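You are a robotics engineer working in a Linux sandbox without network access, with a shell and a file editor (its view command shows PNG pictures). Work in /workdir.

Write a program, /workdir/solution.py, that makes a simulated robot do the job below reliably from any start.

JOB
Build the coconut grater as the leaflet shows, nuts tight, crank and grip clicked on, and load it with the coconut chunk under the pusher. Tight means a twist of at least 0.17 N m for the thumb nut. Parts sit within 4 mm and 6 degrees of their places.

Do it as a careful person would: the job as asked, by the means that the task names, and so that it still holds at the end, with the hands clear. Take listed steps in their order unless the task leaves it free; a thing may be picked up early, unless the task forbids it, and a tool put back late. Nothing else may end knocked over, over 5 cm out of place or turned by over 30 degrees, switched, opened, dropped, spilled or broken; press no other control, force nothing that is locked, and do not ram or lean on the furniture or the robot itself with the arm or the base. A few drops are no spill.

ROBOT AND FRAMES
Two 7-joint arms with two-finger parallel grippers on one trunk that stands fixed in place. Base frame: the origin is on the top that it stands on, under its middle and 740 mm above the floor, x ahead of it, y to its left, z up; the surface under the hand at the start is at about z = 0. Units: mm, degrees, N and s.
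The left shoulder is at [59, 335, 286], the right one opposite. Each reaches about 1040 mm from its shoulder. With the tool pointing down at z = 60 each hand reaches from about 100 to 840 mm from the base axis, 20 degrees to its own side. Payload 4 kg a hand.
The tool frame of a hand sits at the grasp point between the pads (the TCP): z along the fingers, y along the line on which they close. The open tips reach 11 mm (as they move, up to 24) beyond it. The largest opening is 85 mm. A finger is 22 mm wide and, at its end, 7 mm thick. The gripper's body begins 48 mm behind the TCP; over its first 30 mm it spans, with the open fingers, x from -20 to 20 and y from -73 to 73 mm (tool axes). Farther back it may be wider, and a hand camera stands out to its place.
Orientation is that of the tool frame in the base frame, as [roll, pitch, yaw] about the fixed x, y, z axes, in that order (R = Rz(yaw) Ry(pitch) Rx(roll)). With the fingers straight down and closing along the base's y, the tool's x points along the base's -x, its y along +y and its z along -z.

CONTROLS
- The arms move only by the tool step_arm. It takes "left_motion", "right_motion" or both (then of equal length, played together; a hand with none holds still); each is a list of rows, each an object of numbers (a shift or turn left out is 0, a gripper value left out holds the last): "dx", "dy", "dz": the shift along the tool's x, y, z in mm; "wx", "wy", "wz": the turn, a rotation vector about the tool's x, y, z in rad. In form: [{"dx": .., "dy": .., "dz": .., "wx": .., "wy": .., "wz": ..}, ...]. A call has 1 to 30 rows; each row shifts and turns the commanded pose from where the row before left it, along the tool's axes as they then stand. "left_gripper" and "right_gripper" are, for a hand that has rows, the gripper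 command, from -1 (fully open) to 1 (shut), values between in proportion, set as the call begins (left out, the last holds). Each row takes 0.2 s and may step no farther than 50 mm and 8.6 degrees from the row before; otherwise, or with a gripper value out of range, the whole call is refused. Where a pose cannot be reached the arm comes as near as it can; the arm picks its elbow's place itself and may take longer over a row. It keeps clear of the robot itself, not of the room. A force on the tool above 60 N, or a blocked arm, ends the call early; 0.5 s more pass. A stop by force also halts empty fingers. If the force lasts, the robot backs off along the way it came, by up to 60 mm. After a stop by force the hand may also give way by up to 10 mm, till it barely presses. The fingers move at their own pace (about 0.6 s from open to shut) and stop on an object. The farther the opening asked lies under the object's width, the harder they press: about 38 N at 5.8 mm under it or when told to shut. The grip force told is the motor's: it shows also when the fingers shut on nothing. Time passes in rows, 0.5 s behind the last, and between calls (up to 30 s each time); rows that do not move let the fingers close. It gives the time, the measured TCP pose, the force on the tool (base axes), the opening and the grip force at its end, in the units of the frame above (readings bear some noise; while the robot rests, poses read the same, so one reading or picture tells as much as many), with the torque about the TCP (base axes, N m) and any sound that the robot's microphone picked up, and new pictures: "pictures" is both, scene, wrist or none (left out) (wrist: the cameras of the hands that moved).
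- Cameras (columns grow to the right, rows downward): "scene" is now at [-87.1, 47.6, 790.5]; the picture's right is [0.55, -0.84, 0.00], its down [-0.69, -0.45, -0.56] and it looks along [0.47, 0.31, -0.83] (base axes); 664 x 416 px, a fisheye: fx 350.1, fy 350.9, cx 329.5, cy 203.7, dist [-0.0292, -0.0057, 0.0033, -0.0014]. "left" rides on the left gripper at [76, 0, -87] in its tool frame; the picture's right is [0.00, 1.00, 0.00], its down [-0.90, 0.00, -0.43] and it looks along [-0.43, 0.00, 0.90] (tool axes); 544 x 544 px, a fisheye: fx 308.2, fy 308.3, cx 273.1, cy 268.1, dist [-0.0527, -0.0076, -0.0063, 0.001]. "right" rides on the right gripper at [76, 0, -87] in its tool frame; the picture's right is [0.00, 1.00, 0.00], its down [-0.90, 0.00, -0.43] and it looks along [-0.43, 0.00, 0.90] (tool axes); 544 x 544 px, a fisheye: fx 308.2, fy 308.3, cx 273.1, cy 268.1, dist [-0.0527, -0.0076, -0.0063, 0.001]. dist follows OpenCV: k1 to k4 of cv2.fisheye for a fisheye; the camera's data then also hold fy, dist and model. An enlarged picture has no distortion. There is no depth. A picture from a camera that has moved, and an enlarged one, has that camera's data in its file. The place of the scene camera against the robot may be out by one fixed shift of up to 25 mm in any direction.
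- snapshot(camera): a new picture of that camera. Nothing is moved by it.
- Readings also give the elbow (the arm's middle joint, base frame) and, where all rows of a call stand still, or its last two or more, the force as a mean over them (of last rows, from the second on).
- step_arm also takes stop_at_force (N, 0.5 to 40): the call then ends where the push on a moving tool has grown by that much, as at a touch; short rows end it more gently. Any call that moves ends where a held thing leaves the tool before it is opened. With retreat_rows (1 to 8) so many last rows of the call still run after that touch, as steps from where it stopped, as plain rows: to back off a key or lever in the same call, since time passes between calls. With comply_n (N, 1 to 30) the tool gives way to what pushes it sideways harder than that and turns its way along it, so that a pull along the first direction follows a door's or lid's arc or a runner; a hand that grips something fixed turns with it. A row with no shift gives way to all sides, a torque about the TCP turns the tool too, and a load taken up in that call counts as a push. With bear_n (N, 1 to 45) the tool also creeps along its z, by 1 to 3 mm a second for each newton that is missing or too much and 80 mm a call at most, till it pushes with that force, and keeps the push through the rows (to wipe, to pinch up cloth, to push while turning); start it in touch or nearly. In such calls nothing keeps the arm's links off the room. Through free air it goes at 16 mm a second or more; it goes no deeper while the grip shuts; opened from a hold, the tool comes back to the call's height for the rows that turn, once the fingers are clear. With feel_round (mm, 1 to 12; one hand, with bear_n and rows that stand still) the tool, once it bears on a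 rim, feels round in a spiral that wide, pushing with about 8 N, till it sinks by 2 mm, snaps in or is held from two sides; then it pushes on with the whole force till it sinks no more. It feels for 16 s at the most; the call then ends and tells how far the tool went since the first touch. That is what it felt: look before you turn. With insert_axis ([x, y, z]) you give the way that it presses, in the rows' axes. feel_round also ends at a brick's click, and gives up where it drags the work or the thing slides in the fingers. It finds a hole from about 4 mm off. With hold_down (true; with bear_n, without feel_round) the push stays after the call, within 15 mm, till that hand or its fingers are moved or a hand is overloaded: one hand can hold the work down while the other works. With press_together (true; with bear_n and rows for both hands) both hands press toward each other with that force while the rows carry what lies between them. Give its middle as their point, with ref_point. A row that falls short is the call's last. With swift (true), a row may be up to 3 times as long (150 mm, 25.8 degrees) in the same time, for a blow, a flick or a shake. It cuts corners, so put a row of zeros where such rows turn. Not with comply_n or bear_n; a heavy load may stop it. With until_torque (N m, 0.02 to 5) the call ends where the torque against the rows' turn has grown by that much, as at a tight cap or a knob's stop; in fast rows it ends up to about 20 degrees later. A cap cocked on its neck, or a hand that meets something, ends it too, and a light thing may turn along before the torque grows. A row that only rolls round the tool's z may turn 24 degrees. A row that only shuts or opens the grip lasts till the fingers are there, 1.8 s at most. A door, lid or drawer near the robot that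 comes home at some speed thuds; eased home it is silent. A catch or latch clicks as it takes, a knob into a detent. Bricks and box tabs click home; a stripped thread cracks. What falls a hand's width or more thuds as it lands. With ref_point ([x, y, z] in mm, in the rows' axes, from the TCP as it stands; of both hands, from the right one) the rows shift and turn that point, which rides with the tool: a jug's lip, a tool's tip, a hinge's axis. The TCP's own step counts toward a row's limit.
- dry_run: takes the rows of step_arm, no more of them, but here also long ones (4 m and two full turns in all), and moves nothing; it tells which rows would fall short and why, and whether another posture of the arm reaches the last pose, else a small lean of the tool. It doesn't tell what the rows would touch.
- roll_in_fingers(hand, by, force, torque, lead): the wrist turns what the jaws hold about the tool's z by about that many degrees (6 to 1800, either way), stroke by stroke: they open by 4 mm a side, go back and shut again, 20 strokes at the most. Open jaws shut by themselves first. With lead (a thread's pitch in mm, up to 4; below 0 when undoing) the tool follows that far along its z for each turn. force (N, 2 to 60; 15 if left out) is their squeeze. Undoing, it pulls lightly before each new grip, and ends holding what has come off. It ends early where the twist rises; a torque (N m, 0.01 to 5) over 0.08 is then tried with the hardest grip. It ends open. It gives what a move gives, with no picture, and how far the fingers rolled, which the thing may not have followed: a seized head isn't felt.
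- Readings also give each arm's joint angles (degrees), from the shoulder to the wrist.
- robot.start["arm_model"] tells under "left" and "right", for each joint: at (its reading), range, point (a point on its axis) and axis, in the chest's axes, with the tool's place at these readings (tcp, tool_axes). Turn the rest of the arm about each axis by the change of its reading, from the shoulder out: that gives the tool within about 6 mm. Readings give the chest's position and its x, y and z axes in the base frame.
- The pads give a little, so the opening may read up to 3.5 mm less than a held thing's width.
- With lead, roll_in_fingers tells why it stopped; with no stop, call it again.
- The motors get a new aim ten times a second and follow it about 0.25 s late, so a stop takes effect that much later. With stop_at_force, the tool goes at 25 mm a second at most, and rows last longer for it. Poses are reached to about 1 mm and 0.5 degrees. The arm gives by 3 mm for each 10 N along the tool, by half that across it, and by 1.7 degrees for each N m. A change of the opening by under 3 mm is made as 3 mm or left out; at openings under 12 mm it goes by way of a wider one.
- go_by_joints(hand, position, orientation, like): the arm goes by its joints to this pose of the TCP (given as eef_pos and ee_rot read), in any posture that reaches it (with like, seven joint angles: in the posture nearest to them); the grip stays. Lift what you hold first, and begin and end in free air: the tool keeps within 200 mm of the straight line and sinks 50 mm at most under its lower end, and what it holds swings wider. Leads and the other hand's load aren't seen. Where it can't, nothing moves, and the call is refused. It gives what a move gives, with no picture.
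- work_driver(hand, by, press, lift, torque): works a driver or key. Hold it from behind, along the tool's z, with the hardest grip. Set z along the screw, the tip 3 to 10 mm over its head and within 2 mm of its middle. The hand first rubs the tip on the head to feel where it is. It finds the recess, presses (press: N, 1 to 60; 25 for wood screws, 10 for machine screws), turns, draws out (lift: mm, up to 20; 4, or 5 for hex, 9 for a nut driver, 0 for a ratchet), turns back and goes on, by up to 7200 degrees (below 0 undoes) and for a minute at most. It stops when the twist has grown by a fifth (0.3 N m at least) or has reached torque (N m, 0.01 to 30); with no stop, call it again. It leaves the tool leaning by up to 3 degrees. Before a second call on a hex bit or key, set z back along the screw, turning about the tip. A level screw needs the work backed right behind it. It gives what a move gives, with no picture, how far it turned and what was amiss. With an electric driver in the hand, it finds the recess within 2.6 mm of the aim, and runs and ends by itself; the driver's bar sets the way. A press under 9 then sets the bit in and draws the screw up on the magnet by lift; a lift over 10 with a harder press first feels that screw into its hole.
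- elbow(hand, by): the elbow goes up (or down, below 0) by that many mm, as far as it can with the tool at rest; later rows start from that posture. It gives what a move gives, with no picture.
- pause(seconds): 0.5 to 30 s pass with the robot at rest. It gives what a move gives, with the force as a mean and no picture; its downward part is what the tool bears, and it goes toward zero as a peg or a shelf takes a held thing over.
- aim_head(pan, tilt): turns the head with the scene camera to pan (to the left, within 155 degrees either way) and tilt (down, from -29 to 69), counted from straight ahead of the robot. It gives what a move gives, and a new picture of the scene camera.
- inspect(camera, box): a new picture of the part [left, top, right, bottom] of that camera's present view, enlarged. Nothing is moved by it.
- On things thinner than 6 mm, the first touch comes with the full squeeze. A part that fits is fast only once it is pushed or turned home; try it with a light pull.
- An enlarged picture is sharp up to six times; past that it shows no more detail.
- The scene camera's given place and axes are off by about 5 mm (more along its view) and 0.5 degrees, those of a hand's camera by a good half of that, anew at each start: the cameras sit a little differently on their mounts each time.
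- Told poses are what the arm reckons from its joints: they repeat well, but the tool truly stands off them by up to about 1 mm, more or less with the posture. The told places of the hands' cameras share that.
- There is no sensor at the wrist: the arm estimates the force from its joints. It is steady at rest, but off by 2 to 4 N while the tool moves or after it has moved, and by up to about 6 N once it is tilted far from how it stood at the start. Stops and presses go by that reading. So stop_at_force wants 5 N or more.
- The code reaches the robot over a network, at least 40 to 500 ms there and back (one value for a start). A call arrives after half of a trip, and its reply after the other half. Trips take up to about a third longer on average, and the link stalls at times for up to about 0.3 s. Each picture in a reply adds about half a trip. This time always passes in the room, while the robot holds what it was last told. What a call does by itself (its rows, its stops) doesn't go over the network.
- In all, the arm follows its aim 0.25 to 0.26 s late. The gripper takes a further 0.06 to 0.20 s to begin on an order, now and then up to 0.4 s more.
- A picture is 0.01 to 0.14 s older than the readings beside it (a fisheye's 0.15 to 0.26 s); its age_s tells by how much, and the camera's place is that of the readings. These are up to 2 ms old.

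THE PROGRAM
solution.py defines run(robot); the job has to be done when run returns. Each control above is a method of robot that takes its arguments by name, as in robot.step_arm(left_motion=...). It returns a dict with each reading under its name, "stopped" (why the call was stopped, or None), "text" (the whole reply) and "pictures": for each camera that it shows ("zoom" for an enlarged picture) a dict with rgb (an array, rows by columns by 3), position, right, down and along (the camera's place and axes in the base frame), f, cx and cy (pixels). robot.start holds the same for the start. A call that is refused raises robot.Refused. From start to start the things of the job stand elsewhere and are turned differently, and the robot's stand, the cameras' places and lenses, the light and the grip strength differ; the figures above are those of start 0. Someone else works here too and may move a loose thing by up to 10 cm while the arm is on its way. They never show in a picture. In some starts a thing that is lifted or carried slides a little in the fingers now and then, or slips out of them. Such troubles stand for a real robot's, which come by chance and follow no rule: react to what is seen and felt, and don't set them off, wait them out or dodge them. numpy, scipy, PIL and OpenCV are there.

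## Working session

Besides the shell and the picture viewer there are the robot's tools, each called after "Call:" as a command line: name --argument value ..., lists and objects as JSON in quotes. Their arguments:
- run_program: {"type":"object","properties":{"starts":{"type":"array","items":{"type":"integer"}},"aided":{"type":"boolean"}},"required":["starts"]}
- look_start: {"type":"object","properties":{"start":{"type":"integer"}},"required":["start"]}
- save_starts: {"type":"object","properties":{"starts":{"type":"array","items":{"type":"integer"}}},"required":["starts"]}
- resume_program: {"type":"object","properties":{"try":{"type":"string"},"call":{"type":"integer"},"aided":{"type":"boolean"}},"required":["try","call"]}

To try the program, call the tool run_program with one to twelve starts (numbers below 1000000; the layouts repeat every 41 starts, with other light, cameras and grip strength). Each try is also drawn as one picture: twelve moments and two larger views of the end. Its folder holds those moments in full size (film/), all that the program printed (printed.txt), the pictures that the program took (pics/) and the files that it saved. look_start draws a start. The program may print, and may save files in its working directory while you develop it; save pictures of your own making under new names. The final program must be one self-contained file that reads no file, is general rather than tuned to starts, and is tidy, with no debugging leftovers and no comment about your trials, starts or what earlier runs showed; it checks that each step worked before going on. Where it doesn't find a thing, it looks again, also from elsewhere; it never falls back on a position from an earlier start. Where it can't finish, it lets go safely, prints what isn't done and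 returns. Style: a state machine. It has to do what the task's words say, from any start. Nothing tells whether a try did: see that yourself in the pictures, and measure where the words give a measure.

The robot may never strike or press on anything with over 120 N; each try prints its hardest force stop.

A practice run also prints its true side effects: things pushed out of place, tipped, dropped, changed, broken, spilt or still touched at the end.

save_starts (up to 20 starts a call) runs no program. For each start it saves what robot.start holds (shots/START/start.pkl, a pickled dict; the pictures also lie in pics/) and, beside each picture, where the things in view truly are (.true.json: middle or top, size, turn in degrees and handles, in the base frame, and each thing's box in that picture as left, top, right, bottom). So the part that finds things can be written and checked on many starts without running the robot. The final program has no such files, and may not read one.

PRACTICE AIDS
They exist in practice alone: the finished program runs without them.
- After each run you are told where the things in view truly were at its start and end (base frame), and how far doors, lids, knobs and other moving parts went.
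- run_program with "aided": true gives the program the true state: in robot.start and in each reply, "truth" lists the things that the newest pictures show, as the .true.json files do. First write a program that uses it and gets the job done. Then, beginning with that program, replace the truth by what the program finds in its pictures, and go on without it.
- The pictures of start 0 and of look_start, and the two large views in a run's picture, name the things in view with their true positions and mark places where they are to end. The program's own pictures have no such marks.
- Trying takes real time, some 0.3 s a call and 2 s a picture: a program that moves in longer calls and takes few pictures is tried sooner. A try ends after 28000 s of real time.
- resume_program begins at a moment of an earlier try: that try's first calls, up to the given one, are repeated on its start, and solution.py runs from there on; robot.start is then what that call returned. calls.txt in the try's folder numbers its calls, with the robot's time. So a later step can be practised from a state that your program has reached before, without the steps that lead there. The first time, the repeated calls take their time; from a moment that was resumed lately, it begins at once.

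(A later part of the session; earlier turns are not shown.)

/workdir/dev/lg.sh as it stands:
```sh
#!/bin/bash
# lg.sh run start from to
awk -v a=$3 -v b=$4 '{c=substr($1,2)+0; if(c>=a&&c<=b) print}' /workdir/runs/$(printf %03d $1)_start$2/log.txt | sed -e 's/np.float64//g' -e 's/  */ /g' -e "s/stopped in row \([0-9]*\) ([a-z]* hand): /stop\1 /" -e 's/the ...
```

View /workdir/pics/a.jpg

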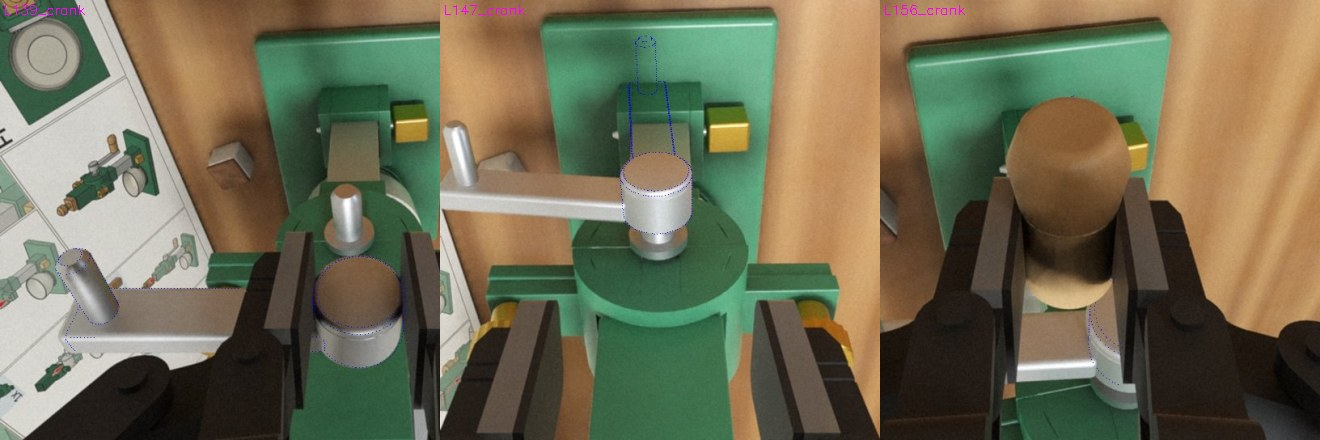

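```bash
cd /workdir; f(){ dev/lg.sh 40 $1 $2 $3 ${4:-140} | grep -v "blob\|merit\|locate group\|step left\|CHOOSE\|LIFT\|APPROACH\|RECOVER"; }; f 4 560 623 | grep -v "step right 3" ; echo; f 12 505 646 | grep -v "step right 3" | tail -62
```

```text
[560 1272s] go left dq 21 off 4.4 [ 15. 7. -2. 89. -26. 88. -99.] [352.4, 103.3, 394.3] []
[562 1276s] GRASP crank grip left 10.0 [-0.26, -0.04, -0.97]
[564 1277s] locate grip 0.96 d[-2.8 -1.4 -0.2] r[ 0. 0. -0.] err[-0.5 -2. 0.2] y92.0 t88 #161
[566 1280s] locate grip 0.95 d[ 0.3 0.4 -0.1] r[-0. -0. 0.] err[-0.2 -1.6 0.1] y92.0 t88 #162
[570 1290s] CARRY crank grip 
[571 1290s] locate grip 0.93 d[-0.1 -0.3 -0.5] r[-0.2 -0. 0.4] err[-0.3 -1.1 -0.3] y113.0 t88 #163
[575 1312s] SET_DOWN crank grip left 8.2 [0.04, -0.0, -1.0]
[576 1312s] locate grip 0.95 d[ 0.1 -0.1 -0. ] r[-0. 0. -0.] err[ 1.7 -0.1 -0.4] y-97.0 t88 #164
[583 1325s] locate grip 0.94 d[-0.1 -1.1 -0.3] r[-0. 0. -0.2] err[ 0.9 -1.2 0.1] y-100.0 t87 #165
[587 1338s] GRASP crank grip right 2.7 [-0.47, -0.0, -0.88]
[589 1339s] locate grip 0.76 d[-2.6 -0.6 -0.1] r[ 0. -0. 1.1] err[-1.7 -1.4 -0. ] y-100.0 t87 #166
[591 1342s] locate grip 0.77 d[-0.6 0.3 -0.3] r[-0. -0. -0.6] err[-2.3 -1.3 -0.3] y-100.0 t87 #167
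[592 1345s] step right 10 {'t_force': 10} [186.4, -91.0, 26.2] F [0.6, 0.3, -1.2] w 34.7 0.0 
[595 1352s] CARRY crank grip 
[596 1352s] locate grip 0.71 d[ 0.2 -0.2 -0.3] r[-0.1 -1.1 -0.4] err[-2. -1. -0.1] y-100.0 t87 #168
[597 1356s] STEADY crank grip 
[600 1363s] locate base 0.84 d[-0.3 -2.7 -0.1] r[-0. -0. -0.] err[-0.4 -0.9 -0.5] y-99.0 t0 #169
[604 1372s] ALIGN crank grip right 1.0 [-0.2, 0.55, -0.81]
[605 1372s] locate grip 0.77 d[-0.6 -1.1 -0.1] r[0. 0. 0.2] err[-1.3 1.5 -0.6] y-28.0 t90 #170
[605 1372s] locate crank 0.65 d[0.1 0.2 0.5] r[-0.8 -4.7 -0. ] err[-26.8 2.3 -11.9] y-8.0 t91 #174
[605 1372s] locate crank 0.67 d[0.1 0. 0.2] r[-0. -0.1 -0. ] err[-26.7 2.3 -11.7] y-8.0 t91 #175
[605 1372s] INSERT crank grip 
[607 1379s] step right 15 {'t_force': 8} [368.0, -9.1, 96.3] F [1.2, -1.3, -2.6] w 20.7 43.5 
[607 1379s] CLICK crank grip 
[622 1402s] step right 12 {} [367.4, -13.4, 95.7] F [2.7, -0.3, -1.7] w 20.7 43.7 
[623 1404s] step right 5 {'t_force': 8} [366.3, -23.1, 95.6] F [1.8, 0.1, -1.5] w 20.7 44.0 
[623 1404s] !! click: the crank grip does not click on

[553 1202s] locate grip 0.85 d[-2.8 -3.1 0.3] r[ 0. -0. -0.1] err[-1.5 -1.3 0.6] y-170.0 t88 #163
[555 1204s] locate grip 0.78 d[0.5 0.6 0.3] r[ 0. -0. 0.] err[-1. -0.7 0.9] y-170.0 t88 #164
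[556 1207s] step right 9 {'t_force': 10} [300.0, -82.0, 27.7] F [1.5, -1.4, -1.1] w 35.3 0.1 
[559 1214s] CARRY crank grip 
[560 1214s] locate grip 0.76 d[ 0.3 -0.5 -0. ] r[-0.2 0.2 0.7] err[-1.4 -1.3 0.8] y-179.0 t88 #165
[562 1220s] STEADY crank grip 
[563 1223s] go left dq 42 off 5.0 [ -1. -2. -5. 84. -16. 80. -42.] [443.2, 217.8, 464.3] []
[566 1228s] locate base 0.82 d[-0.1 0.6 -0. ] r[ 0. -0. -0.] err[-0.2 -0.5 0. ] y-91.0 t0 #166
[570 1236s] ALIGN crank grip right 1.2 [-0.2, 0.28, -0.94]
[571 1236s] locate grip 0.77 d[-0.6 0.1 0.5] r[0.2 0.1 0.1] err[-1.6 1.8 0.7] y-7.0 t91 #167
[571 1236s] locate crank 0.49 d[0.2 0.1 0. ] r[-0. -0.1 0.2] err[-3.2 3.5 1.4] y17.0 t91 #171
[571 1236s] locate crank 0.47 d[0.2 0.1 0. ] r[-0.2 -5.7 0.2] err[-1.1 3.4 1.5] y17.0 t91 #172
[571 1236s] locate crank 0.49 d[ 0.5 -0. -0.1] r[ 0. -0. 0.] err[-0.6 3.4 1.4] y17.0 t91 #173
[571 1236s] INSERT crank grip 
[573 1240s] step right 15 {'t_force': 8} [434.4, -24.4, 97.6] F [0.1, 0.0, -0.6] w 20.2 32.7 ['stop6 force
[573 1240s] !! insert: the crank grip stopped 20 mm short of its seat
[575 1245s] step right 14 {'t_force': 25} [443.4, -32.1, 164.0] F [1.1, -0.2, -1.6] w 20.2 32.6 
[578 1253s] CARRY crank grip 
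[579 1253s] locate grip 0.77 d[-0.1 0.6 0.1] r[0.1 0.1 0.2] err[-1.7 1.7 1.2] y6.0 t89 #174
[585 1267s] STEADY crank grip 
[586 1270s] go left dq 42 off 5.1 [ -1. -2. -5. 84. -16. 80. -42.] [443.7, 218.5, 464.2] []
[589 1275s] locate base 0.78 d[ 0. 0.2 -0.1] r[-0. -0. 0.] err[-0.2 -0.3 -0. ] y-91.0 t0 #175
[593 1283s] ALIGN crank grip right 1.5 [-0.13, 0.24, -0.96]
[594 1283s] locate grip 0.78 d[-0.2 -0.1 0.1] r[-0.1 0.1 -0. ] err[-1.6 1.1 0.8] y6.0 t89 #176
[594 1283s] locate crank 0.34 d[0.2 0.1 0. ] r[-0. 0.3 0.1] err[-3.1 3.6 1.5] y7.0 t91 #180
[594 1283s] locate crank 0.35 d[0.3 0.1 0. ] r[ 2.5 78.1 -1.3] err[-38.6 5.2 27.3] y7.0 t91 #181
[594 1283s] locate crank 0.69 d[ 0.5 -0. -0.1] r[ 0. -0. 0.] err[-2. 3.6 1.2] y7.0 t91 #182
[594 1283s] INSERT crank grip 
[596 1289s] step right 15 {'t_force': 8} [435.4, -8.5, 98.3] F [0.7, -1.4, -0.3] w 20.2 32.3 ['stop12 force
[596 1289s] CLICK crank grip 
[611 1311s] step right 10 {} [435.6, -5.5, 96.4] F [0.3, 0.4, -1.0] w 20.2 32.5 
[612 1312s] step right 5 {'t_force': 8} [435.4, -14.2, 96.2] F [0.7, 0.2, -3.0] w 20.2 32.5 
[612 1312s] !! click: the crank grip does not click on
[613 1314s] step right 5 {'t_force': 25} [434.8, -35.9, 97.9] F [0.0, -1.0, -2.9] w 20.2 33.1 
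[614 1318s] step right 14 {'t_force': 25} [443.8, -32.7, 164.1] F [-0.1, -0.1, -2.6] w 20.2 32.1 
[617 1326s] CARRY crank grip 
[618 1326s] locate grip 0.77 d[ 0. -0.5 0.6] r[ 2.9 -0. -0.1] err[-2.2 1.6 0.9] y-21.0 t92 #183
[627 1351s] go right dq 36 off 5.2 [ 46. 2. -9. 113. -113. -32. -17.] [473.6, 3.2, 401.8] []
[629 1357s] go right dq 40 off 4.3 [ 55. 6. -5. 123. -117. -42. -19.] [422.1, -68.7, 289.7] []
[630 1360s] STEADY crank grip 
[631 1363s] go left dq 41 off 4.4 [ 0. -1. -4. 84. -16. 80. -42.] [443.7, 218.4, 463.6] []
[634 1367s] locate base 0.82 d[ 0.4 1.7 -0.2] r[-0. 0. 0.4] err[-0.8 -0.5 -0.2] y-91.0 t0 #184
[638 1376s] ALIGN crank grip right 6.2 [0.6, 0.17, -0.78]
[639 1376s] locate grip 0.77 d[-1.3 0.9 1.7] r[0.4 0.1 0.1] err[-1.1 2.5 -1. ] y177.0 t90 #185
[639 1376s] locate crank 0.00 d[0. 0. 0.] r[-0. 0. -0.] err[-2.1 2.3 1.3] y5.0 t90 #189
[639 1376s] locate crank 0.00 d[0. 0. 0.] r[ 0. -0. -0.] err[-5.4 2.4 1.1] y5.0 t90 #190
[639 1376s] locate crank 0.00 d[0. 0. 0.] r[ 0. -0. 0.] err[-0.9 2.4 1.1] y5.0 t90 #191
[639 1376s] !! align: the grater is not where it was
[642 1384s] CARRY crank grip 
[643 1384s] locate grip 0.80 d[-0.5 -0.3 0.6] r[0.3 0.1 0.4] err[-1.4 2.2 -0.6] y177.0 t90 #192
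[643 1384s] !! carry: there is no way to carry the crank grip
[643 1384s] CARRY crank grip 
[644 1384s] locate grip 0.79 d[-0.2 -0.1 0.1] r[0.1 0.1 0.1] err[-1.6 2.1 -0.5] y177.0 t90 #193
[644 1384s] !! carry: there is no way to carry the crank grip
[644 1384s] CARRY crank grip 
[645 1384s] locate grip 0.81 d[-0.1 -0.1 0.1] r[0. 0.1 0. ] err[-1.7 2. -0.4] y177.0 t90 #194
[645 1384s] !! carry: there is no way to carry the crank grip
[645 1384s] CARRY crank grip 
[646 1384s] locate grip 0.81 d[-0. -0.1 0. ] r[-0.1 0.1 -0. ] err[-1.7 2. -0.3] y177.0 t90 #195
[646 1384s] !! carry: there is no way to carry the crank grip
[646 1384s] !! DEV LIMIT
[646 1384s] end; cpu 187 s
```

```bash
cd /workdir; f(){ dev/lg.sh 40 $1 $2 $3 ${4:-130} | grep -v "blob\|merit\|CHOOSE\|LIFT\|APPROACH\|RECOVER\|INSERT\|t_force': 25\|CARRY"; }; f 12 380 416; echo; f 4 293 308;echo; f 9 218 240; echo; f 7 137 190
```

```text
[381 835s] ALIGN thumb nut right 0.9 [-0.0, -0.0, -1.0]
[382 835s] locate base 0.68 d[ 1.1 -0.4 -0.1] r[-0. 0. -0.2] err[-1.1 -2.4 -0. ] y-91.0 t0 #124
[383 835s] locate nut 0.96 d[-0.3 -0.4 0.7] r[-0.1 -0.1 0. ] err[-1.1 -0.8 0.4] y-122.0 t0 #125
[383 835s] locate group 0.56 d[-0.2 -0.1 0. ] r[ 0. -0.5 -0.6] #126
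[383 835s] locate group 0.74 d[-0.2 0. -0. ] r[-0.2 0.3 -0.8] #127
[383 835s] locate cradle 0.79 d[0.3 0.4 0. ] r[-0.1 0.1 0.3] err[-2.7 -1.7 -0.9] y-93.0 t0 #128
[385 841s] step right 14 {'t_force': 8} [480.0, 65.3, 202.1] F [-0.1, -2.2, 0.6] w 24.8 33.0 ['stop9 force
[385 841s] !! insert: the thumb nut stopped 12 mm short of its seat
[388 846s] locate nut 0.98 d[ 0.3 0.7 -0.3] r[ 0.1 -0.1 -0. ] err[-0.4 -1.2 0.6] y-91.0 t0 #129
[390 851s] ALIGN thumb nut right 0.3 [-0.0, 0.0, -1.0]
[391 851s] locate base 0.63 d[ 0. -0. 0.1] r[-0. 0. -0.4] err[-1.1 -2.4 0. ] y-91.0 t0 #130
[392 851s] locate nut 0.97 d[-0. -0.3 0.7] r[-0. -0.1 0. ] err[-0.8 -1.3 1.3] y-122.0 t1 #131
[392 851s] locate group 0.65 d[-0.3 -0.2 -0. ] r[ 0.3 -0.6 -0.6] #132
[392 851s] locate group 0.74 d[ 0. 0.1 -0.1] r[-0.7 0.3 -0.6] #133
[392 851s] locate cradle 0.85 d[0.1 0.7 0. ] r[-0.1 0. 0.5] err[-2. -1.7 -0.9] y-92.0 t0 #134
[394 857s] step right 14 {'t_force': 8} [480.0, 65.3, 200.7] F [1.4, -2.8, 0.1] w 24.8 32.8 ['stop9 force
[394 857s] !! insert: the thumb nut stopped 11 mm short of its seat
[397 862s] locate nut 0.98 d[ 0.3 0.3 -0.4] r[ 0.1 0.1 -0. ] err[ 0.2 -1.2 1.1] y-91.0 t0 #135
[399 867s] ALIGN thumb nut right 0.3 [-0.0, -0.01, -1.0]
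[400 867s] locate base 0.69 d[0.8 0.1 0.2] r[0. 0. 0.4] err[-0.3 -2.3 0.2] y-91.0 t0 #136
[401 867s] locate nut 0.98 d[-0. 0.2 0.4] r[ 0. -0.2 -0. ] err[-0.4 -1. 0.5] y-121.0 t1 #137
[401 867s] locate group 0.64 d[-0.3 -0.2 0.1] r[ 0.6 -0.7 -0.6] #138
[401 867s] locate group 0.75 d[-0.2 0.4 0.1] r[-1. 0.2 0. ] #139
[401 867s] locate cradle 0.91 d[0.1 0.7 0. ] r[-0.1 0. 0.5] err[-1.5 -1.8 -0.6] y-92.0 t0 #140
[403 874s] step right 14 {'t_force': 8} [479.3, 67.0, 201.2] F [1.6, -1.3, 1.2] w 24.8 33.0 ['stop9 force
[403 874s] !! insert: the thumb nut stopped 11 mm short of its seat
[406 879s] locate nut 0.98 d[-0.1 -0.1 -0.6] r[ 0. 0.1 -0. ] err[-0.2 -0.4 0.8] y-90.0 t1 #141
[408 883s] ALIGN thumb nut right 0.3 [-0.0, -0.01, -1.0]
[409 883s] locate base 0.72 d[-0.5 -0.1 0.1] r[-0. -0. 0.] err[-0.7 -2.4 0.3] y-91.0 t0 #142
[410 883s] locate nut 0.97 d[-0.5 -0.3 0.9] r[ 0. -0.1 -0.1] err[-1.4 -0.6 1.3] y-120.0 t1 #143
[410 883s] locate group 0.53 d[-0.2 -0.2 0.1] r[ 0.8 -0.6 -0.2] #144
[410 883s] locate group 0.72 d[-0.3 0.5 0.1] r[-1.2 0.1 -0. ] #145
[410 883s] locate cradle 0.85 d[-0.2 0.8 0. ] r[-0.1 -0. 0.4] err[-1.9 -2. -0.5] y-91.0 t0 #146
[412 890s] step right 14 {'t_force': 8} [481.1, 66.5, 197.9] F [1.7, -0.3, 0.2] w 24.8 33.3 ['stop10 force
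[412 890s] SCREW thumb nut 

[293 680s] ALIGN thumb nut right 0.6 [0.01, -0.0, -1.0]
[294 680s] locate base 0.76 d[-1.9 0.2 0. ] r[-0. -0. 0.1] err[ 0.2 -0.7 -0.5] y-99.0 t0 #123
[295 680s] locate nut 0.95 d[-1.3 -0.3 -0.6] r[-0. 0.2 0. ] err[-2. -0.5 -1.4] y-167.0 t0 #124
[295 680s] locate group 0.71 d[0.1 0.2 0. ] r[0. 0. 0.3] #125
[295 680s] locate group 0.73 d[-0.5 0.7 -0. ] r[0.3 0.5 0.3] #126
[295 680s] locate cradle 0.79 d[-0.1 0.3 -0. ] r[-0.1 -0. -0.2] err[-0. -1.3 -1.5] y-98.0 t0 #127
[297 687s] step right 14 {'t_force': 8} [319.8, 73.2, 200.2] F [-1.0, -0.6, -1.7] w 24.9 43.6 ['stop9 force
[297 687s] !! insert: the thumb nut stopped 8 mm short of its seat
[300 692s] locate nut 0.98 d[0.4 0.2 0.4] r[ 0.2 -0.5 0. ] err[-0.7 -1. -1.1] y-137.0 t0 #128
[301 695s] ALIGN thumb nut right 0.4 [-0.01, 0.01, -1.0]
[302 695s] locate base 0.73 d[ 0. -0.2 0. ] r[ 0. 0. -0.1] err[ 0.3 -0.9 -0.5] y-99.0 t0 #129
[303 695s] locate nut 0.95 d[-0.2 -0.2 -0.6] r[0.2 0.1 0. ] err[-2.2 0. -1.1] y-167.0 t1 #130
[303 695s] locate group 0.65 d[0.2 0. 0. ] r[ 0.1 0.2 -0.2] #131
[303 695s] locate group 0.68 d[-0.2 0.8 0. ] r[0.1 0.3 0. ] #132
[303 695s] locate cradle 0.47 d[ 0. 0.3 -0. ] r[-0.1 0. -0.2] err[ 0.8 -1.5 -1.5] y-99.0 t0 #133
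[305 702s] step right 14 {'t_force': 8} [318.8, 74.7, 199.8] F [-0.7, -1.4, -1.0] w 24.9 44.1 ['stop9 force
[305 702s] SCREW thumb nut 

[218 489s] ALIGN drum cradle right 0.6 [0.14, 0.23, -0.96]
[219 489s] locate base 0.77 d[ 3. -0.5 -0. ] r[ 0. -0. -0.1] err[1.4 0.1 0. ] y-30.0 t0 #89
[220 489s] locate cradle 0.80 d[-0.7 -0.1 -0.4] r[-0.4 -0.2 0.1] err[ 1.1 0.3 -0. ] y-30.0 t1 #90
[220 489s] locate post 0.00 d[0. 0. 0.] r[ 0. -0. -0.] err[ 0.9 0.1 -1.3] y-30.0 t0 #91
[220 489s] locate post 0.00 d[0. 0. 0.] r[0. 0. 0.] err[ 0.8 0. -0.5] y-30.0 t0 #92
[222 494s] step right 13 {'t_force': 8} [424.3, 142.4, 153.0] F [-0.4, -0.1, -1.0] w 56.0 43.5 ['stop6 force
[222 494s] !! insert: the drum cradle stopped 16 mm short of its seat
[225 498s] locate cradle 0.79 d[ 0. -1. -0.] r[ 1.7 -0.9 0.2] err[ 0.2 -1.2 0.8] y-30.0 t5 #93
[226 500s] ALIGN drum cradle right 0.5 [0.13, 0.21, -0.97]
[227 500s] locate base 0.73 d[ 0.4 -0. 0.2] r[0. 0. 0.] err[1.8 0.1 0.2] y-30.0 t0 #94
[228 500s] locate cradle 0.77 d[ 0.3 -0.3 0.2] r[0. 0.1 0.1] err[ 0.2 -0.8 0.5] y-30.0 t3 #95
[228 500s] locate post 0.00 d[0. 0. 0.] r[-0. -0. 0.] err[ 1.4 0.1 -1.1] y-30.0 t0 #96
[228 500s] locate post 0.00 d[0. 0. 0.] r[-0. -0. 0.] err[ 1.2 0. -0.3] y-30.0 t0 #97
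[230 504s] step right 13 {'t_force': 8} [425.1, 143.8, 153.6] F [0.9, 0.2, -2.8] w 56.0 43.2 ['stop7 force
[230 504s] !! insert: the drum cradle stopped 17 mm short of its seat
[233 509s] locate cradle 0.83 d[-0.2 0.3 -0.6] r[ 0.4 -0.5 -0.2] err[-0. -1. 0.6] y-31.0 t3 #98
[234 510s] ALIGN drum cradle right 0.5 [0.12, 0.2, -0.97]
[235 510s] locate base 0.76 d[-0.2 0.1 0. ] r[ 0. -0. -0.] err[1.6 0.2 0.3] y-30.0 t0 #99
[236 510s] locate cradle 0.78 d[ 0.3 -0.1 -0. ] r[-0.2 0. 0. ] err[-0.2 -1.2 0. ] y-30.0 t2 #100
[236 510s] locate post 0.00 d[0. 0. 0.] r[-0. -0. 0.] err[ 1.2 0.2 -1.1] y-30.0 t0 #101
[236 510s] locate post 0.00 d[0. 0. 0.] r[-0. -0. 0.] err[ 1. 0.1 -0.2] y-30.0 t0 #102
[238 516s] step right 13 {'t_force': 8} [424.7, 143.1, 137.8] F [0.3, -0.3, 0.9] w 56.0 43.8 ['stop13 force
[239 517s] RELEASE drum cradle 

[137 312s] ALIGN lock pin left 4.6 [0.01, 0.0, -1.0]
[138 312s] locate base 0.74 d[-1.1 0.2 -0.1] r[ 0. -0. 0.1] err[-1.6 1.1 0.1] y-92.0 t0 #68
[139 312s] locate pin 0.81 d[-0.3 -0.1 0.2] r[ 0. -0.3 -0.1] err[ 2. 0.4 -2.8] y-92.0 t5 #69
[139 312s] locate base 0.75 d[ 0.1 -0.1 -0.1] r[-0.1 -0. 0.2] err[-1.6 1. 0.1] y-92.0 t0 #70
[141 314s] locate base 0.75 d[ 2.9 -0.4 0.1] r[ 0. -0. -0.4] err[1.3 0.6 0.2] y-92.0 t0 #71
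[142 316s] step left 23 {'t_force': 8} [338.4, 258.6, 47.0] F [-1.0, -2.1, -0.6] w 17.9 37.5 ['stop6 force
[142 316s] !! insert: the lock pin stopped 48 mm short of its seat
[145 320s] locate pin 0.85 d[ 0.6 0.1 -0.3] r[0.2 0. 0.5] err[ 2.7 -0.2 -4.7] y-91.0 t8 #72
[146 322s] ALIGN lock pin left 3.9 [0.0, -0.01, -1.0]
[147 322s] locate base 0.67 d[ 0.6 -0.4 0. ] r[-0. -0. -0.5] err[1.9 0.2 0.2] y-92.0 t0 #73
[148 322s] locate pin 0.86 d[-0.3 -0.6 0.3] r[-0.1 -1.6 0.4] err[ 2.1 0.1 -3.6] y-92.0 t8 #74
[148 322s] locate base 0.68 d[ 0.2 -0. -0. ] r[ 0. 0. -0.1] err[2.1 0.2 0.2] y-92.0 t0 #75
[150 324s] locate base 0.74 d[-0.9 0.1 0. ] r[-0. 0. 0.6] err[1.2 0.3 0.2] y-92.0 t0 #76
[151 326s] step left 23 {'t_force': 8} [339.1, 260.7, 48.1] F [0.2, -0.5, -2.4] w 17.9 38.3 ['stop6 force
[151 326s] !! insert: the lock pin stopped 50 mm short of its seat
[154 330s] locate pin 0.95 d[-0.3 0.2 -0. ] r[-0.4 -1.5 -0.2] err[ 2.3 -0.5 -3.7] y-94.0 t7 #77
[157 344s] SET_DOWN lock pin left 9.6 [0.05, -0.0, -1.0]
[158 344s] locate pin 0.95 d[ 0.2 -0.1 0.4] r[ 0.3 1.2 -0.3] err[-1.8 0.4 -3.6] y89.0 t6 #78
[160 348s] step left 7 {'t_force': 7} [252.5, 72.1, 26.5] F [-1.5, -0.1, 2.7] w 17.9 38.0 
[165 354s] locate pin 0.77 d[ 1.3 -0.4 -0.1] r[ 0. 0. -0.9] err[ 0.3 -0.1 -0.1] y90.0 t0 #79
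[170 366s] GRASP lock pin right 4.0 [-0.26, 0.0, -0.97]
[172 367s] locate pin 0.90 d[-1.1 -0.3 -0. ] r[0. 0. 2.] err[-0.8 -0.9 -0.1] y90.0 t0 #80
[174 369s] locate pin 0.90 d[ 0.1 0.1 -0. ] r[ 0. 0. -0.2] err[-0.7 -0.8 -0.2] y90.0 t0 #81
[175 372s] step right 9 {'t_force': 10} [259.0, 72.0, 27.1] F [2.2, -0.6, 0.9] w 32.3 0.0 
[176 373s] step right 3 {'gripper': 1.0} [259.0, 72.0, 27.3] F [2.1, -0.4, 1.3] w 17.9 37.7 
[179 378s] locate pin 0.99 d[-0.5 -0.2 -0.3] r[ 0.2 -0.3 0.1] err[-1.6 -0.5 -1.1] y91.0 t0 #82
[181 387s] ALIGN lock pin right 2.0 [0.26, -0.01, -0.97]
[182 387s] locate base 0.62 d[-2.4 0.2 -0. ] r[-0. 0. 0.3] err[-1.2 0.5 0.2] y-92.0 t0 #83
[183 387s] locate pin 0.95 d[-1. -1.1 -0.4] r[ 0.2 -0.1 0. ] err[-0.1 -0.3 -1.3] y-92.0 t0 #84
[183 387s] locate base 0.63 d[-0.3 0. -0. ] r[-0. 0. -0.] err[-1.5 0.6 0.2] y-92.0 t0 #85
[185 389s] locate base 0.70 d[-3.4 -2.2 -0.5] r[-0. -0. 0.5] err[-4.9 -1.6 -0.3] y-92.0 t0 #86
[185 389s] !! insert: the base has moved
[188 393s] locate pin 0.98 d[-0.1 -0.2 0. ] r[0.1 0.3 0.3] err[-0.1 -0.9 -0.7] y-92.0 t1 #87
[190 398s] ALIGN lock pin right 2.9 [0.27, -0.02, -0.96]
```

View /workdir/runs/040_start4/film.png

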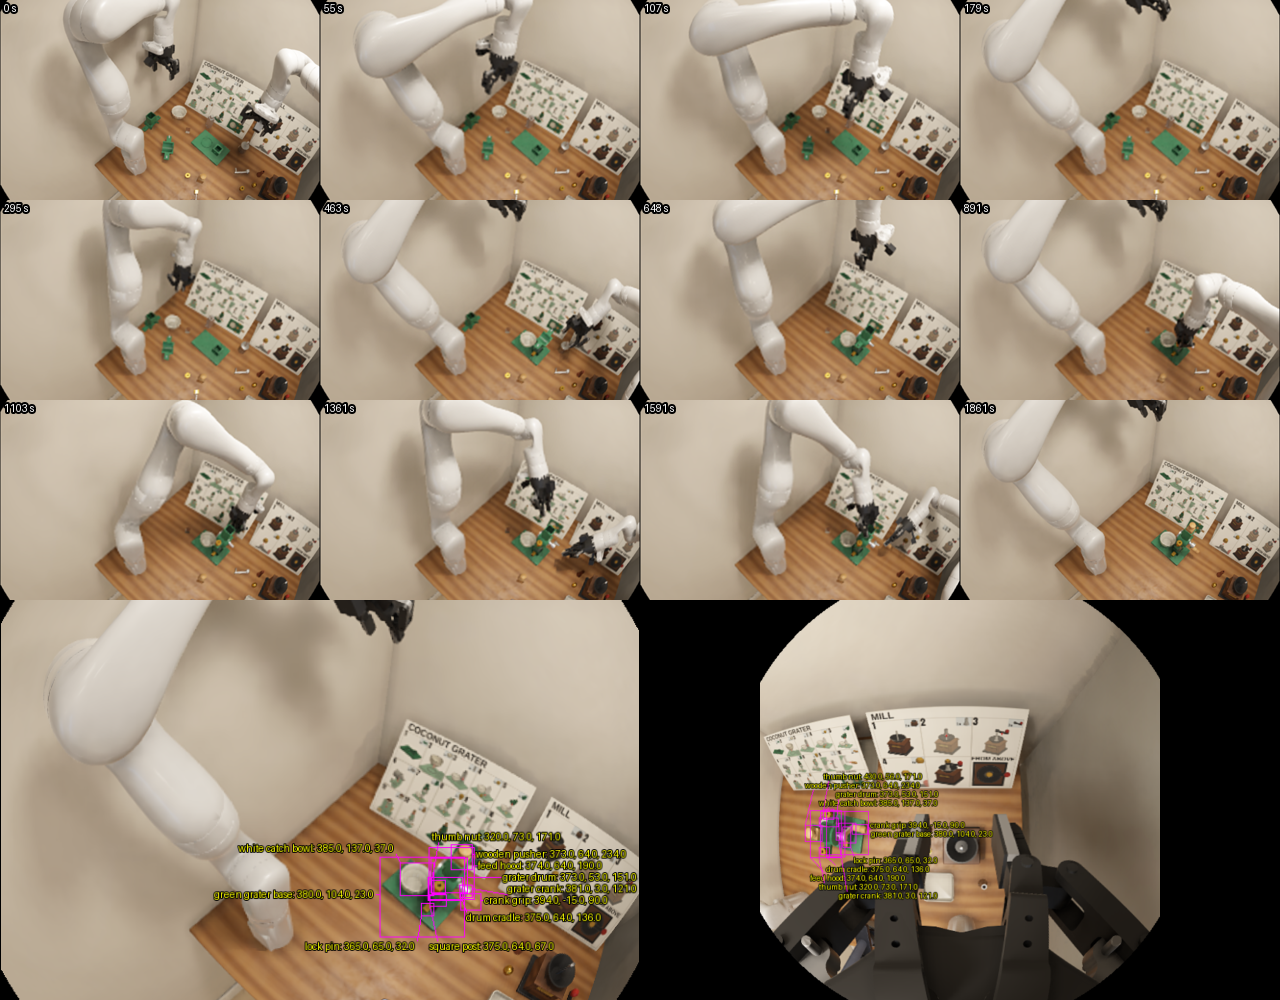

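```bash
cd /workdir; dev/lg.sh 40 13 150 200 200 | cut -c1-200 | head -40; awk '$1>=150 && $1<=175' runs/040_start13/calls.txt | tr '\n' ';'; echo; dev/lg.sh 40 22 495 512 190 | grep -v "blob\|merit"; dev/lg.sh 40 1 498 512 150
```

```text
[150 384s] go right dq 25 off 4.1 [ 2. 3. -5. 88. -28. 93. 97.] [359.5, -148.7, 430.0] []
[153 395s] go right dq 52 off 4.1 [ 5. -4. -0. 75. -13. 95. 53.] [392.8, -231.5, 511.6] []
[155 402s] REFUSED go_by_joints it found no way there; nothing moved
[155 402s] REFUSED go_by_joints it found no way there; nothing moved
[155 402s] REFUSED go_by_joints it found no way there; nothing moved
[157 412s] REFUSED go_by_joints it found no way there; nothing moved
[157 412s] REFUSED go_by_joints it found no way there; nothing moved
[157 412s] REFUSED go_by_joints it found no way there; nothing moved
[162 428s] REFUSED go_by_joints it found no way there; nothing moved
[162 428s] REFUSED go_by_joints it found no way there; nothing moved
[162 428s] REFUSED go_by_joints it found no way there; nothing moved
[162 428s] REFUSED go_by_joints it found no way there; nothing moved
[162 428s] REFUSED go_by_joints it found no way there; nothing moved
[162 428s] REFUSED go_by_joints it found no way there; nothing moved
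[167 446s] REFUSED go_by_joints it found no way there; nothing moved
[167 446s] REFUSED go_by_joints it found no way there; nothing moved
[167 446s] REFUSED go_by_joints it found no way there; nothing moved
[167 446s] !! approach: there is no way to the drum cradle
[167 446s] RECOVER drum cradle 
[168 448s] CHOOSE 
[168 448s] APPROACH drum cradle 
[169 454s] REFUSED go_by_joints it found no way there; nothing moved
[169 454s] REFUSED go_by_joints it found no way there; nothing moved
[169 454s] REFUSED go_by_joints it found no way there; nothing moved
[174 468s] go right dq 26 off 7.4 [ 13. 1. -21. 104. -43. 61. -54.] [282.0, 47.0, 390.0] []
[175 471s] REFUSED go_by_joints it found no way there; nothing moved
[175 471s] REFUSED go_by_joints it found no way there; nothing moved
[175 471s] REFUSED go_by_joints it found no way there; nothing moved
[175 471s] REFUSED go_by_joints it found no way there; nothing moved
[175 471s] REFUSED go_by_joints it found no way there; nothing moved
[175 471s] REFUSED go_by_joints it found no way there; nothing moved
[180 485s] go right dq 30 off 4.5 [ -1. -2. 1. 77. -20. 98. -30.] [384.3, -233.9, 493.7] []
[182 490s] REFUSED go_by_joints it found no way there; nothing moved
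[182 490s] REFUSED go_by_joints it found no way there; nothing moved
[182 490s] REFUSED go_by_joints it found no way there; nothing moved
[183 496s] REFUSED go_by_joints it found no way there; nothing moved
[183 496s] REFUSED go_by_joints it found no way there; nothing moved
[183 496s] REFUSED go_by_joints it found no way there; nothing moved
[188 511s] go right dq 41 off 9.2 [ 15. 1. -19. 105. -43. 61. 81.] [281.7, 46.4, 390.2] []
[189 513s] REFUSED go_by_joints it found no way there; nothing moved
150 383.8 s go_by_joints;151 387.2 s go_by_joints;152 390.7 s go_by_joints;153 394.6 s go_by_joints;154 398.3 s go_by_joints;155 401.9 s go_by_joints;156 407.5 s go_by_joints;157 412.2 s go_by_joints;158 415.8 s go_by_joints;159 418.5 s go_by_joints;160 421.3 s go_by_joints;161 424.3 s go_by_joints;162 427.9 s go_by_joints;163 432.5 s go_by_joints;164 435.0 s go_by_joints;165 437.4 s go_by_joints;166 442.9 s go_by_joints;167 445.6 s go_by_joints;168 448.3 s step_arm;169 453.5 s go_by_joints;170 457.0 s go_by_joints;171 459.3 s go_by_joints;172 463.6 s go_by_joints;173 466.1 s go_by_joints;174 468.4 s go_by_joints;175 470.9 s go_by_joints;
[495 1061s] locate group 0.36 d[-0.2 -0.3 0. ] r[ 0.9 -0.5 -1.4] #142
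[495 1061s] locate group 0.68 d[ 0.1 -0.2 0. ] r[-0.2 -0.2 -2. ] #143
[495 1061s] locate nut 0.96 d[0.9 0.7 0.5] r[-0.5 -0.4 -0. ] err[-0.5 0.5 -1.8] y157.0 t0 #144
[495 1061s] CHOOSE 
[495 1061s] APPROACH crank 
[497 1068s] GRASP crank left 9.3 [-0.04, 0.67, -0.74]
[499 1070s] locate crank 0.71 d[ 1. -1.6 0.1] r[-0. 0. 0.2] err[-0.9 2.2 -0.6] y93.0 t88 #145
[501 1072s] locate crank 0.78 d[ 0.5 -0. 0.2] r[ 0. -0. -0.5] err[-0.1 2. -0.4] y93.0 t88 #146
[502 1075s] step left 9 {'t_force': 10} [241.9, 164.2, 25.5] F [0.0, 1.2, 0.9] w 21.6 0.1 
[503 1077s] step left 3 {'gripper': 1.0} [241.4, 163.7, 25.7] F [-0.1, 1.0, -0.1] w 8.8 43.8 
[503 1077s] LIFT crank 
[505 1082s] CARRY crank 
[506 1082s] locate crank 0.89 d[ 0.7 -0.3 -0.2] r[ 0.2 -0.1 0. ] err[0.5 1.5 0.4] y93.0 t90 #147
[508 1088s] go left dq 22 off 3.2 [ 41. 34. -0. 95. -24. 85. -30.] [216.6, 19.9, 206.8] ['heard: thud', 'stopped (left hand): the held thing left the tool; the commanded pose is now the meas
[508 1088s] !! carry: the left arm was stopped on its way
[508 1088s] RECOVER crank 
[509 1090s] CHOOSE 
[509 1090s] SEARCH 
[498 1026s] locate grip 0.82 d[0. 0.4 0.1] r[ 0. 0. -0.] err[-0. 1.4 0.1] y84.0 t88 #140
[499 1029s] step left 9 {'t_force': 10} [456.8, 219.7, 27.9] F [0.2, 0.5, -1.5] w 34.6 0.1 
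[500 1031s] step left 3 {'gripper': 1.0} [456.8, 219.5, 28.1] F [0.4, 0.5, -1.4] w 19.9 39.1 
[500 1031s] LIFT crank grip 
[502 1036s] CARRY crank grip 
[503 1036s] locate grip 0.73 d[-0.1 -0.3 -0.2] r[-0.2 0. 0.4] err[-0.1 0.8 -0.2] y74.0 t88 #141
[504 1041s] !! carry: there is no way to carry the crank grip
[504 1041s] RECOVER crank grip 
[504 1041s] CARRY crank grip 
[505 1041s] locate grip 0.78 d[0.6 0.1 0.2] r[0. 0.3 0. ] err[-0.5 -0.7 -1. ] y180.0 t40 #142
[506 1044s] go left dq 31 off 4.2 [21. -5. -4. 90. 9. 70. 30.] [448.5, 204.3, 455.5] []
[509 1052s] STEADY crank grip 
[512 1057s] step right 3 {'gripper': -0.45} [405.0, 60.5, 322.7] F [0.4, -2.5, 0.4] w 61.2 0.0 
```

```bash
cd /workdir; for a in "9 318 328" "9 586 596" "9 704 714" "0 132 141" "4 190 200"; do dev/lg.sh 40 $a 170 | grep -v "CHOOSE\|APPROACH\|RECOVER\|merit"; echo; done
```

```text
[318 667s] GRASP thumb nut left 1.2 [-0.0, 0.0, -1.0]
[320 668s] locate nut 0.99 d[ 1.1 0.2 -0.1] r[0. 0. 0.] err[-0.4 0.1 -0.1] y21.0 t0 #135
[322 671s] locate nut 0.96 d[-0.2 0.1 0.1] r[0. 0. 0.] err[-0.6 0.3 -0.1] y21.0 t0 #136
[323 674s] step left 9 {'t_force': 10} [380.0, 14.7, 33.6] F [-0.6, 0.0, -1.0] w 38.1 0.0 
[324 675s] step left 3 {'gripper': 1.0} [379.3, 15.0, 33.8] F [-0.2, -0.3, -0.1] w 24.4 43.9 
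[324 675s] LIFT thumb nut 
[326 679s] step left 9 {} [379.3, 14.9, 163.5] F [-0.9, 1.2, -1.1] w 0.0 33.1 ['stop5 the held thing left the tool; the commanded pose is now the ']
[326 679s] !! lift: the left arm did not get through
[328 683s] step left 10 {'t_force': 25} [379.1, 15.1, 210.8] F [0.0, 0.3, -1.5] w 38.1 0.0 
[328 683s] SEARCH 

[586 1236s] GRASP crank right 9.5 [-0.43, -0.02, -0.9]
[588 1238s] locate crank 0.73 d[ 0.3 0.5 -0. ] r[ 0. -0. -1.1] err[ 1.7 -0.2 -0.6] y2.0 t88 #165
[590 1240s] locate crank 0.78 d[-1. -0.1 0.3] r[-0. -0. 0.1] err[ 0.7 -0.2 -0.3] y2.0 t88 #166
[591 1243s] step right 10 {'t_force': 10} [159.8, 67.5, 28.5] F [0.4, -1.4, 2.6] w 22.4 0.1 
[592 1245s] step right 3 {'gripper': 1.0} [159.9, 67.7, 28.8] F [0.4, -1.4, 2.7] w 8.7 44.1 
[592 1245s] LIFT crank 
[594 1248s] step right 9 {} [159.8, 67.4, 144.4] F [0.0, -0.5, 0.2] w 0.0 31.6 ['stop4 the held thing left the tool; the commanded pose is now the']
[594 1248s] !! lift: the right arm did not get through
[596 1253s] step right 14 {'t_force': 25} [160.0, 67.6, 210.0] F [-0.3, -1.1, -0.6] w 22.1 0.0 
[596 1253s] SEARCH 

[704 1446s] GRASP pusher left 1.0 [-0.0, 0.0, -1.0]
[706 1447s] locate pusher 0.81 d[-0.1 -1.6 0. ] r[0. 0. 0.1] err[-0.5 0.1 -0.2] y-9.0 t0 #213
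[708 1450s] locate pusher 0.79 d[-0. 0.3 0. ] r[0. 0. 0.] err[-0.5 0.4 -0.1] y-9.0 t0 #214
[709 1452s] step left 9 {'t_force': 10} [412.0, -104.3, 55.9] F [0.7, 2.1, 0.7] w 46.5 0.1 
[710 1454s] step left 3 {'gripper': 1.0} [412.1, -104.4, 56.4] F [0.2, 1.9, 1.3] w 31.9 43.6 
[710 1454s] LIFT pusher 
[712 1458s] step left 8 {} [412.5, -104.1, 166.8] F [0.7, 2.9, 0.2] w 0.0 35.4 ['stop4 the held thing left the tool; the commanded pose is now the ']
[712 1458s] !! lift: the left arm did not get through
[714 1462s] step left 9 {'t_force': 25} [412.3, -103.8, 210.0] F [-0.6, 2.7, 0.0] w 46.5 0.0 
[714 1462s] SEARCH 

[133 319s] GRASP lock pin right 4.8 [0.01, -0.0, -1.0]
[135 320s] locate pin 0.91 d[-0.1 -2.1 -0.1] r[0. 0. 0.2] err[ 0.2 -2. -0. ] y180.0 t0 #63
[137 322s] locate pin 0.88 d[-0.2 -0.6 0. ] r[0. 0. 0.1] err[ 0. -2.7 -0. ] y180.0 t0 #64
[138 325s] step right 9 {'t_force': 10} [159.5, 181.9, 25.8] F [0.0, -2.4, 0.1] w 32.0 0.0 
[139 327s] step right 3 {'gripper': 1.0} [160.0, 182.3, 26.3] F [0.6, -1.4, 0.4] w 0.0 28.7 
[140 328s] step right 2 {} [160.0, 182.3, 26.2] F [0.6, -1.4, 0.4] w 0.0 28.7 
[140 328s] !! grasp: the lock pin is not between the fingers

[190 459s] VERIFY drum cradle 
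[191 459s] locate group 0.82 d[0.1 0.1 0.2] r[-0.1 0.1 0.1] #85
[191 459s] locate cradle 0.84 d[-0.1 0.1 0.4] r[ 0. 0. -0.] err[-0.6 0.2 -0.8] y-99.0 t0 #86
[193 465s] GRASP grater drum right 1.6 [-0.19, 0.68, -0.7]
[195 467s] locate drum 0.95 d[-0.5 -0.6 -0.1] r[0. 0. 0.] err[-0.2 0.9 0.1] y115.0 t0 #87
[197 469s] locate drum 0.96 d[ 0.2 -0.6 -0.1] r[0. 0. 0.] err[-0. 0.3 -0. ] y115.0 t0 #88
[198 472s] step right 9 {'t_force': 10} [479.5, -65.1, 92.3] F [3.0, -0.1, -0.5] w 32.5 0.0 
[199 474s] step right 3 {'gripper': 1.0} [479.6, -65.4, 92.5] F [3.3, -0.3, -0.2] w 20.4 43.8 
[199 474s] !! grasp: the grater drum is not between the fingers
```

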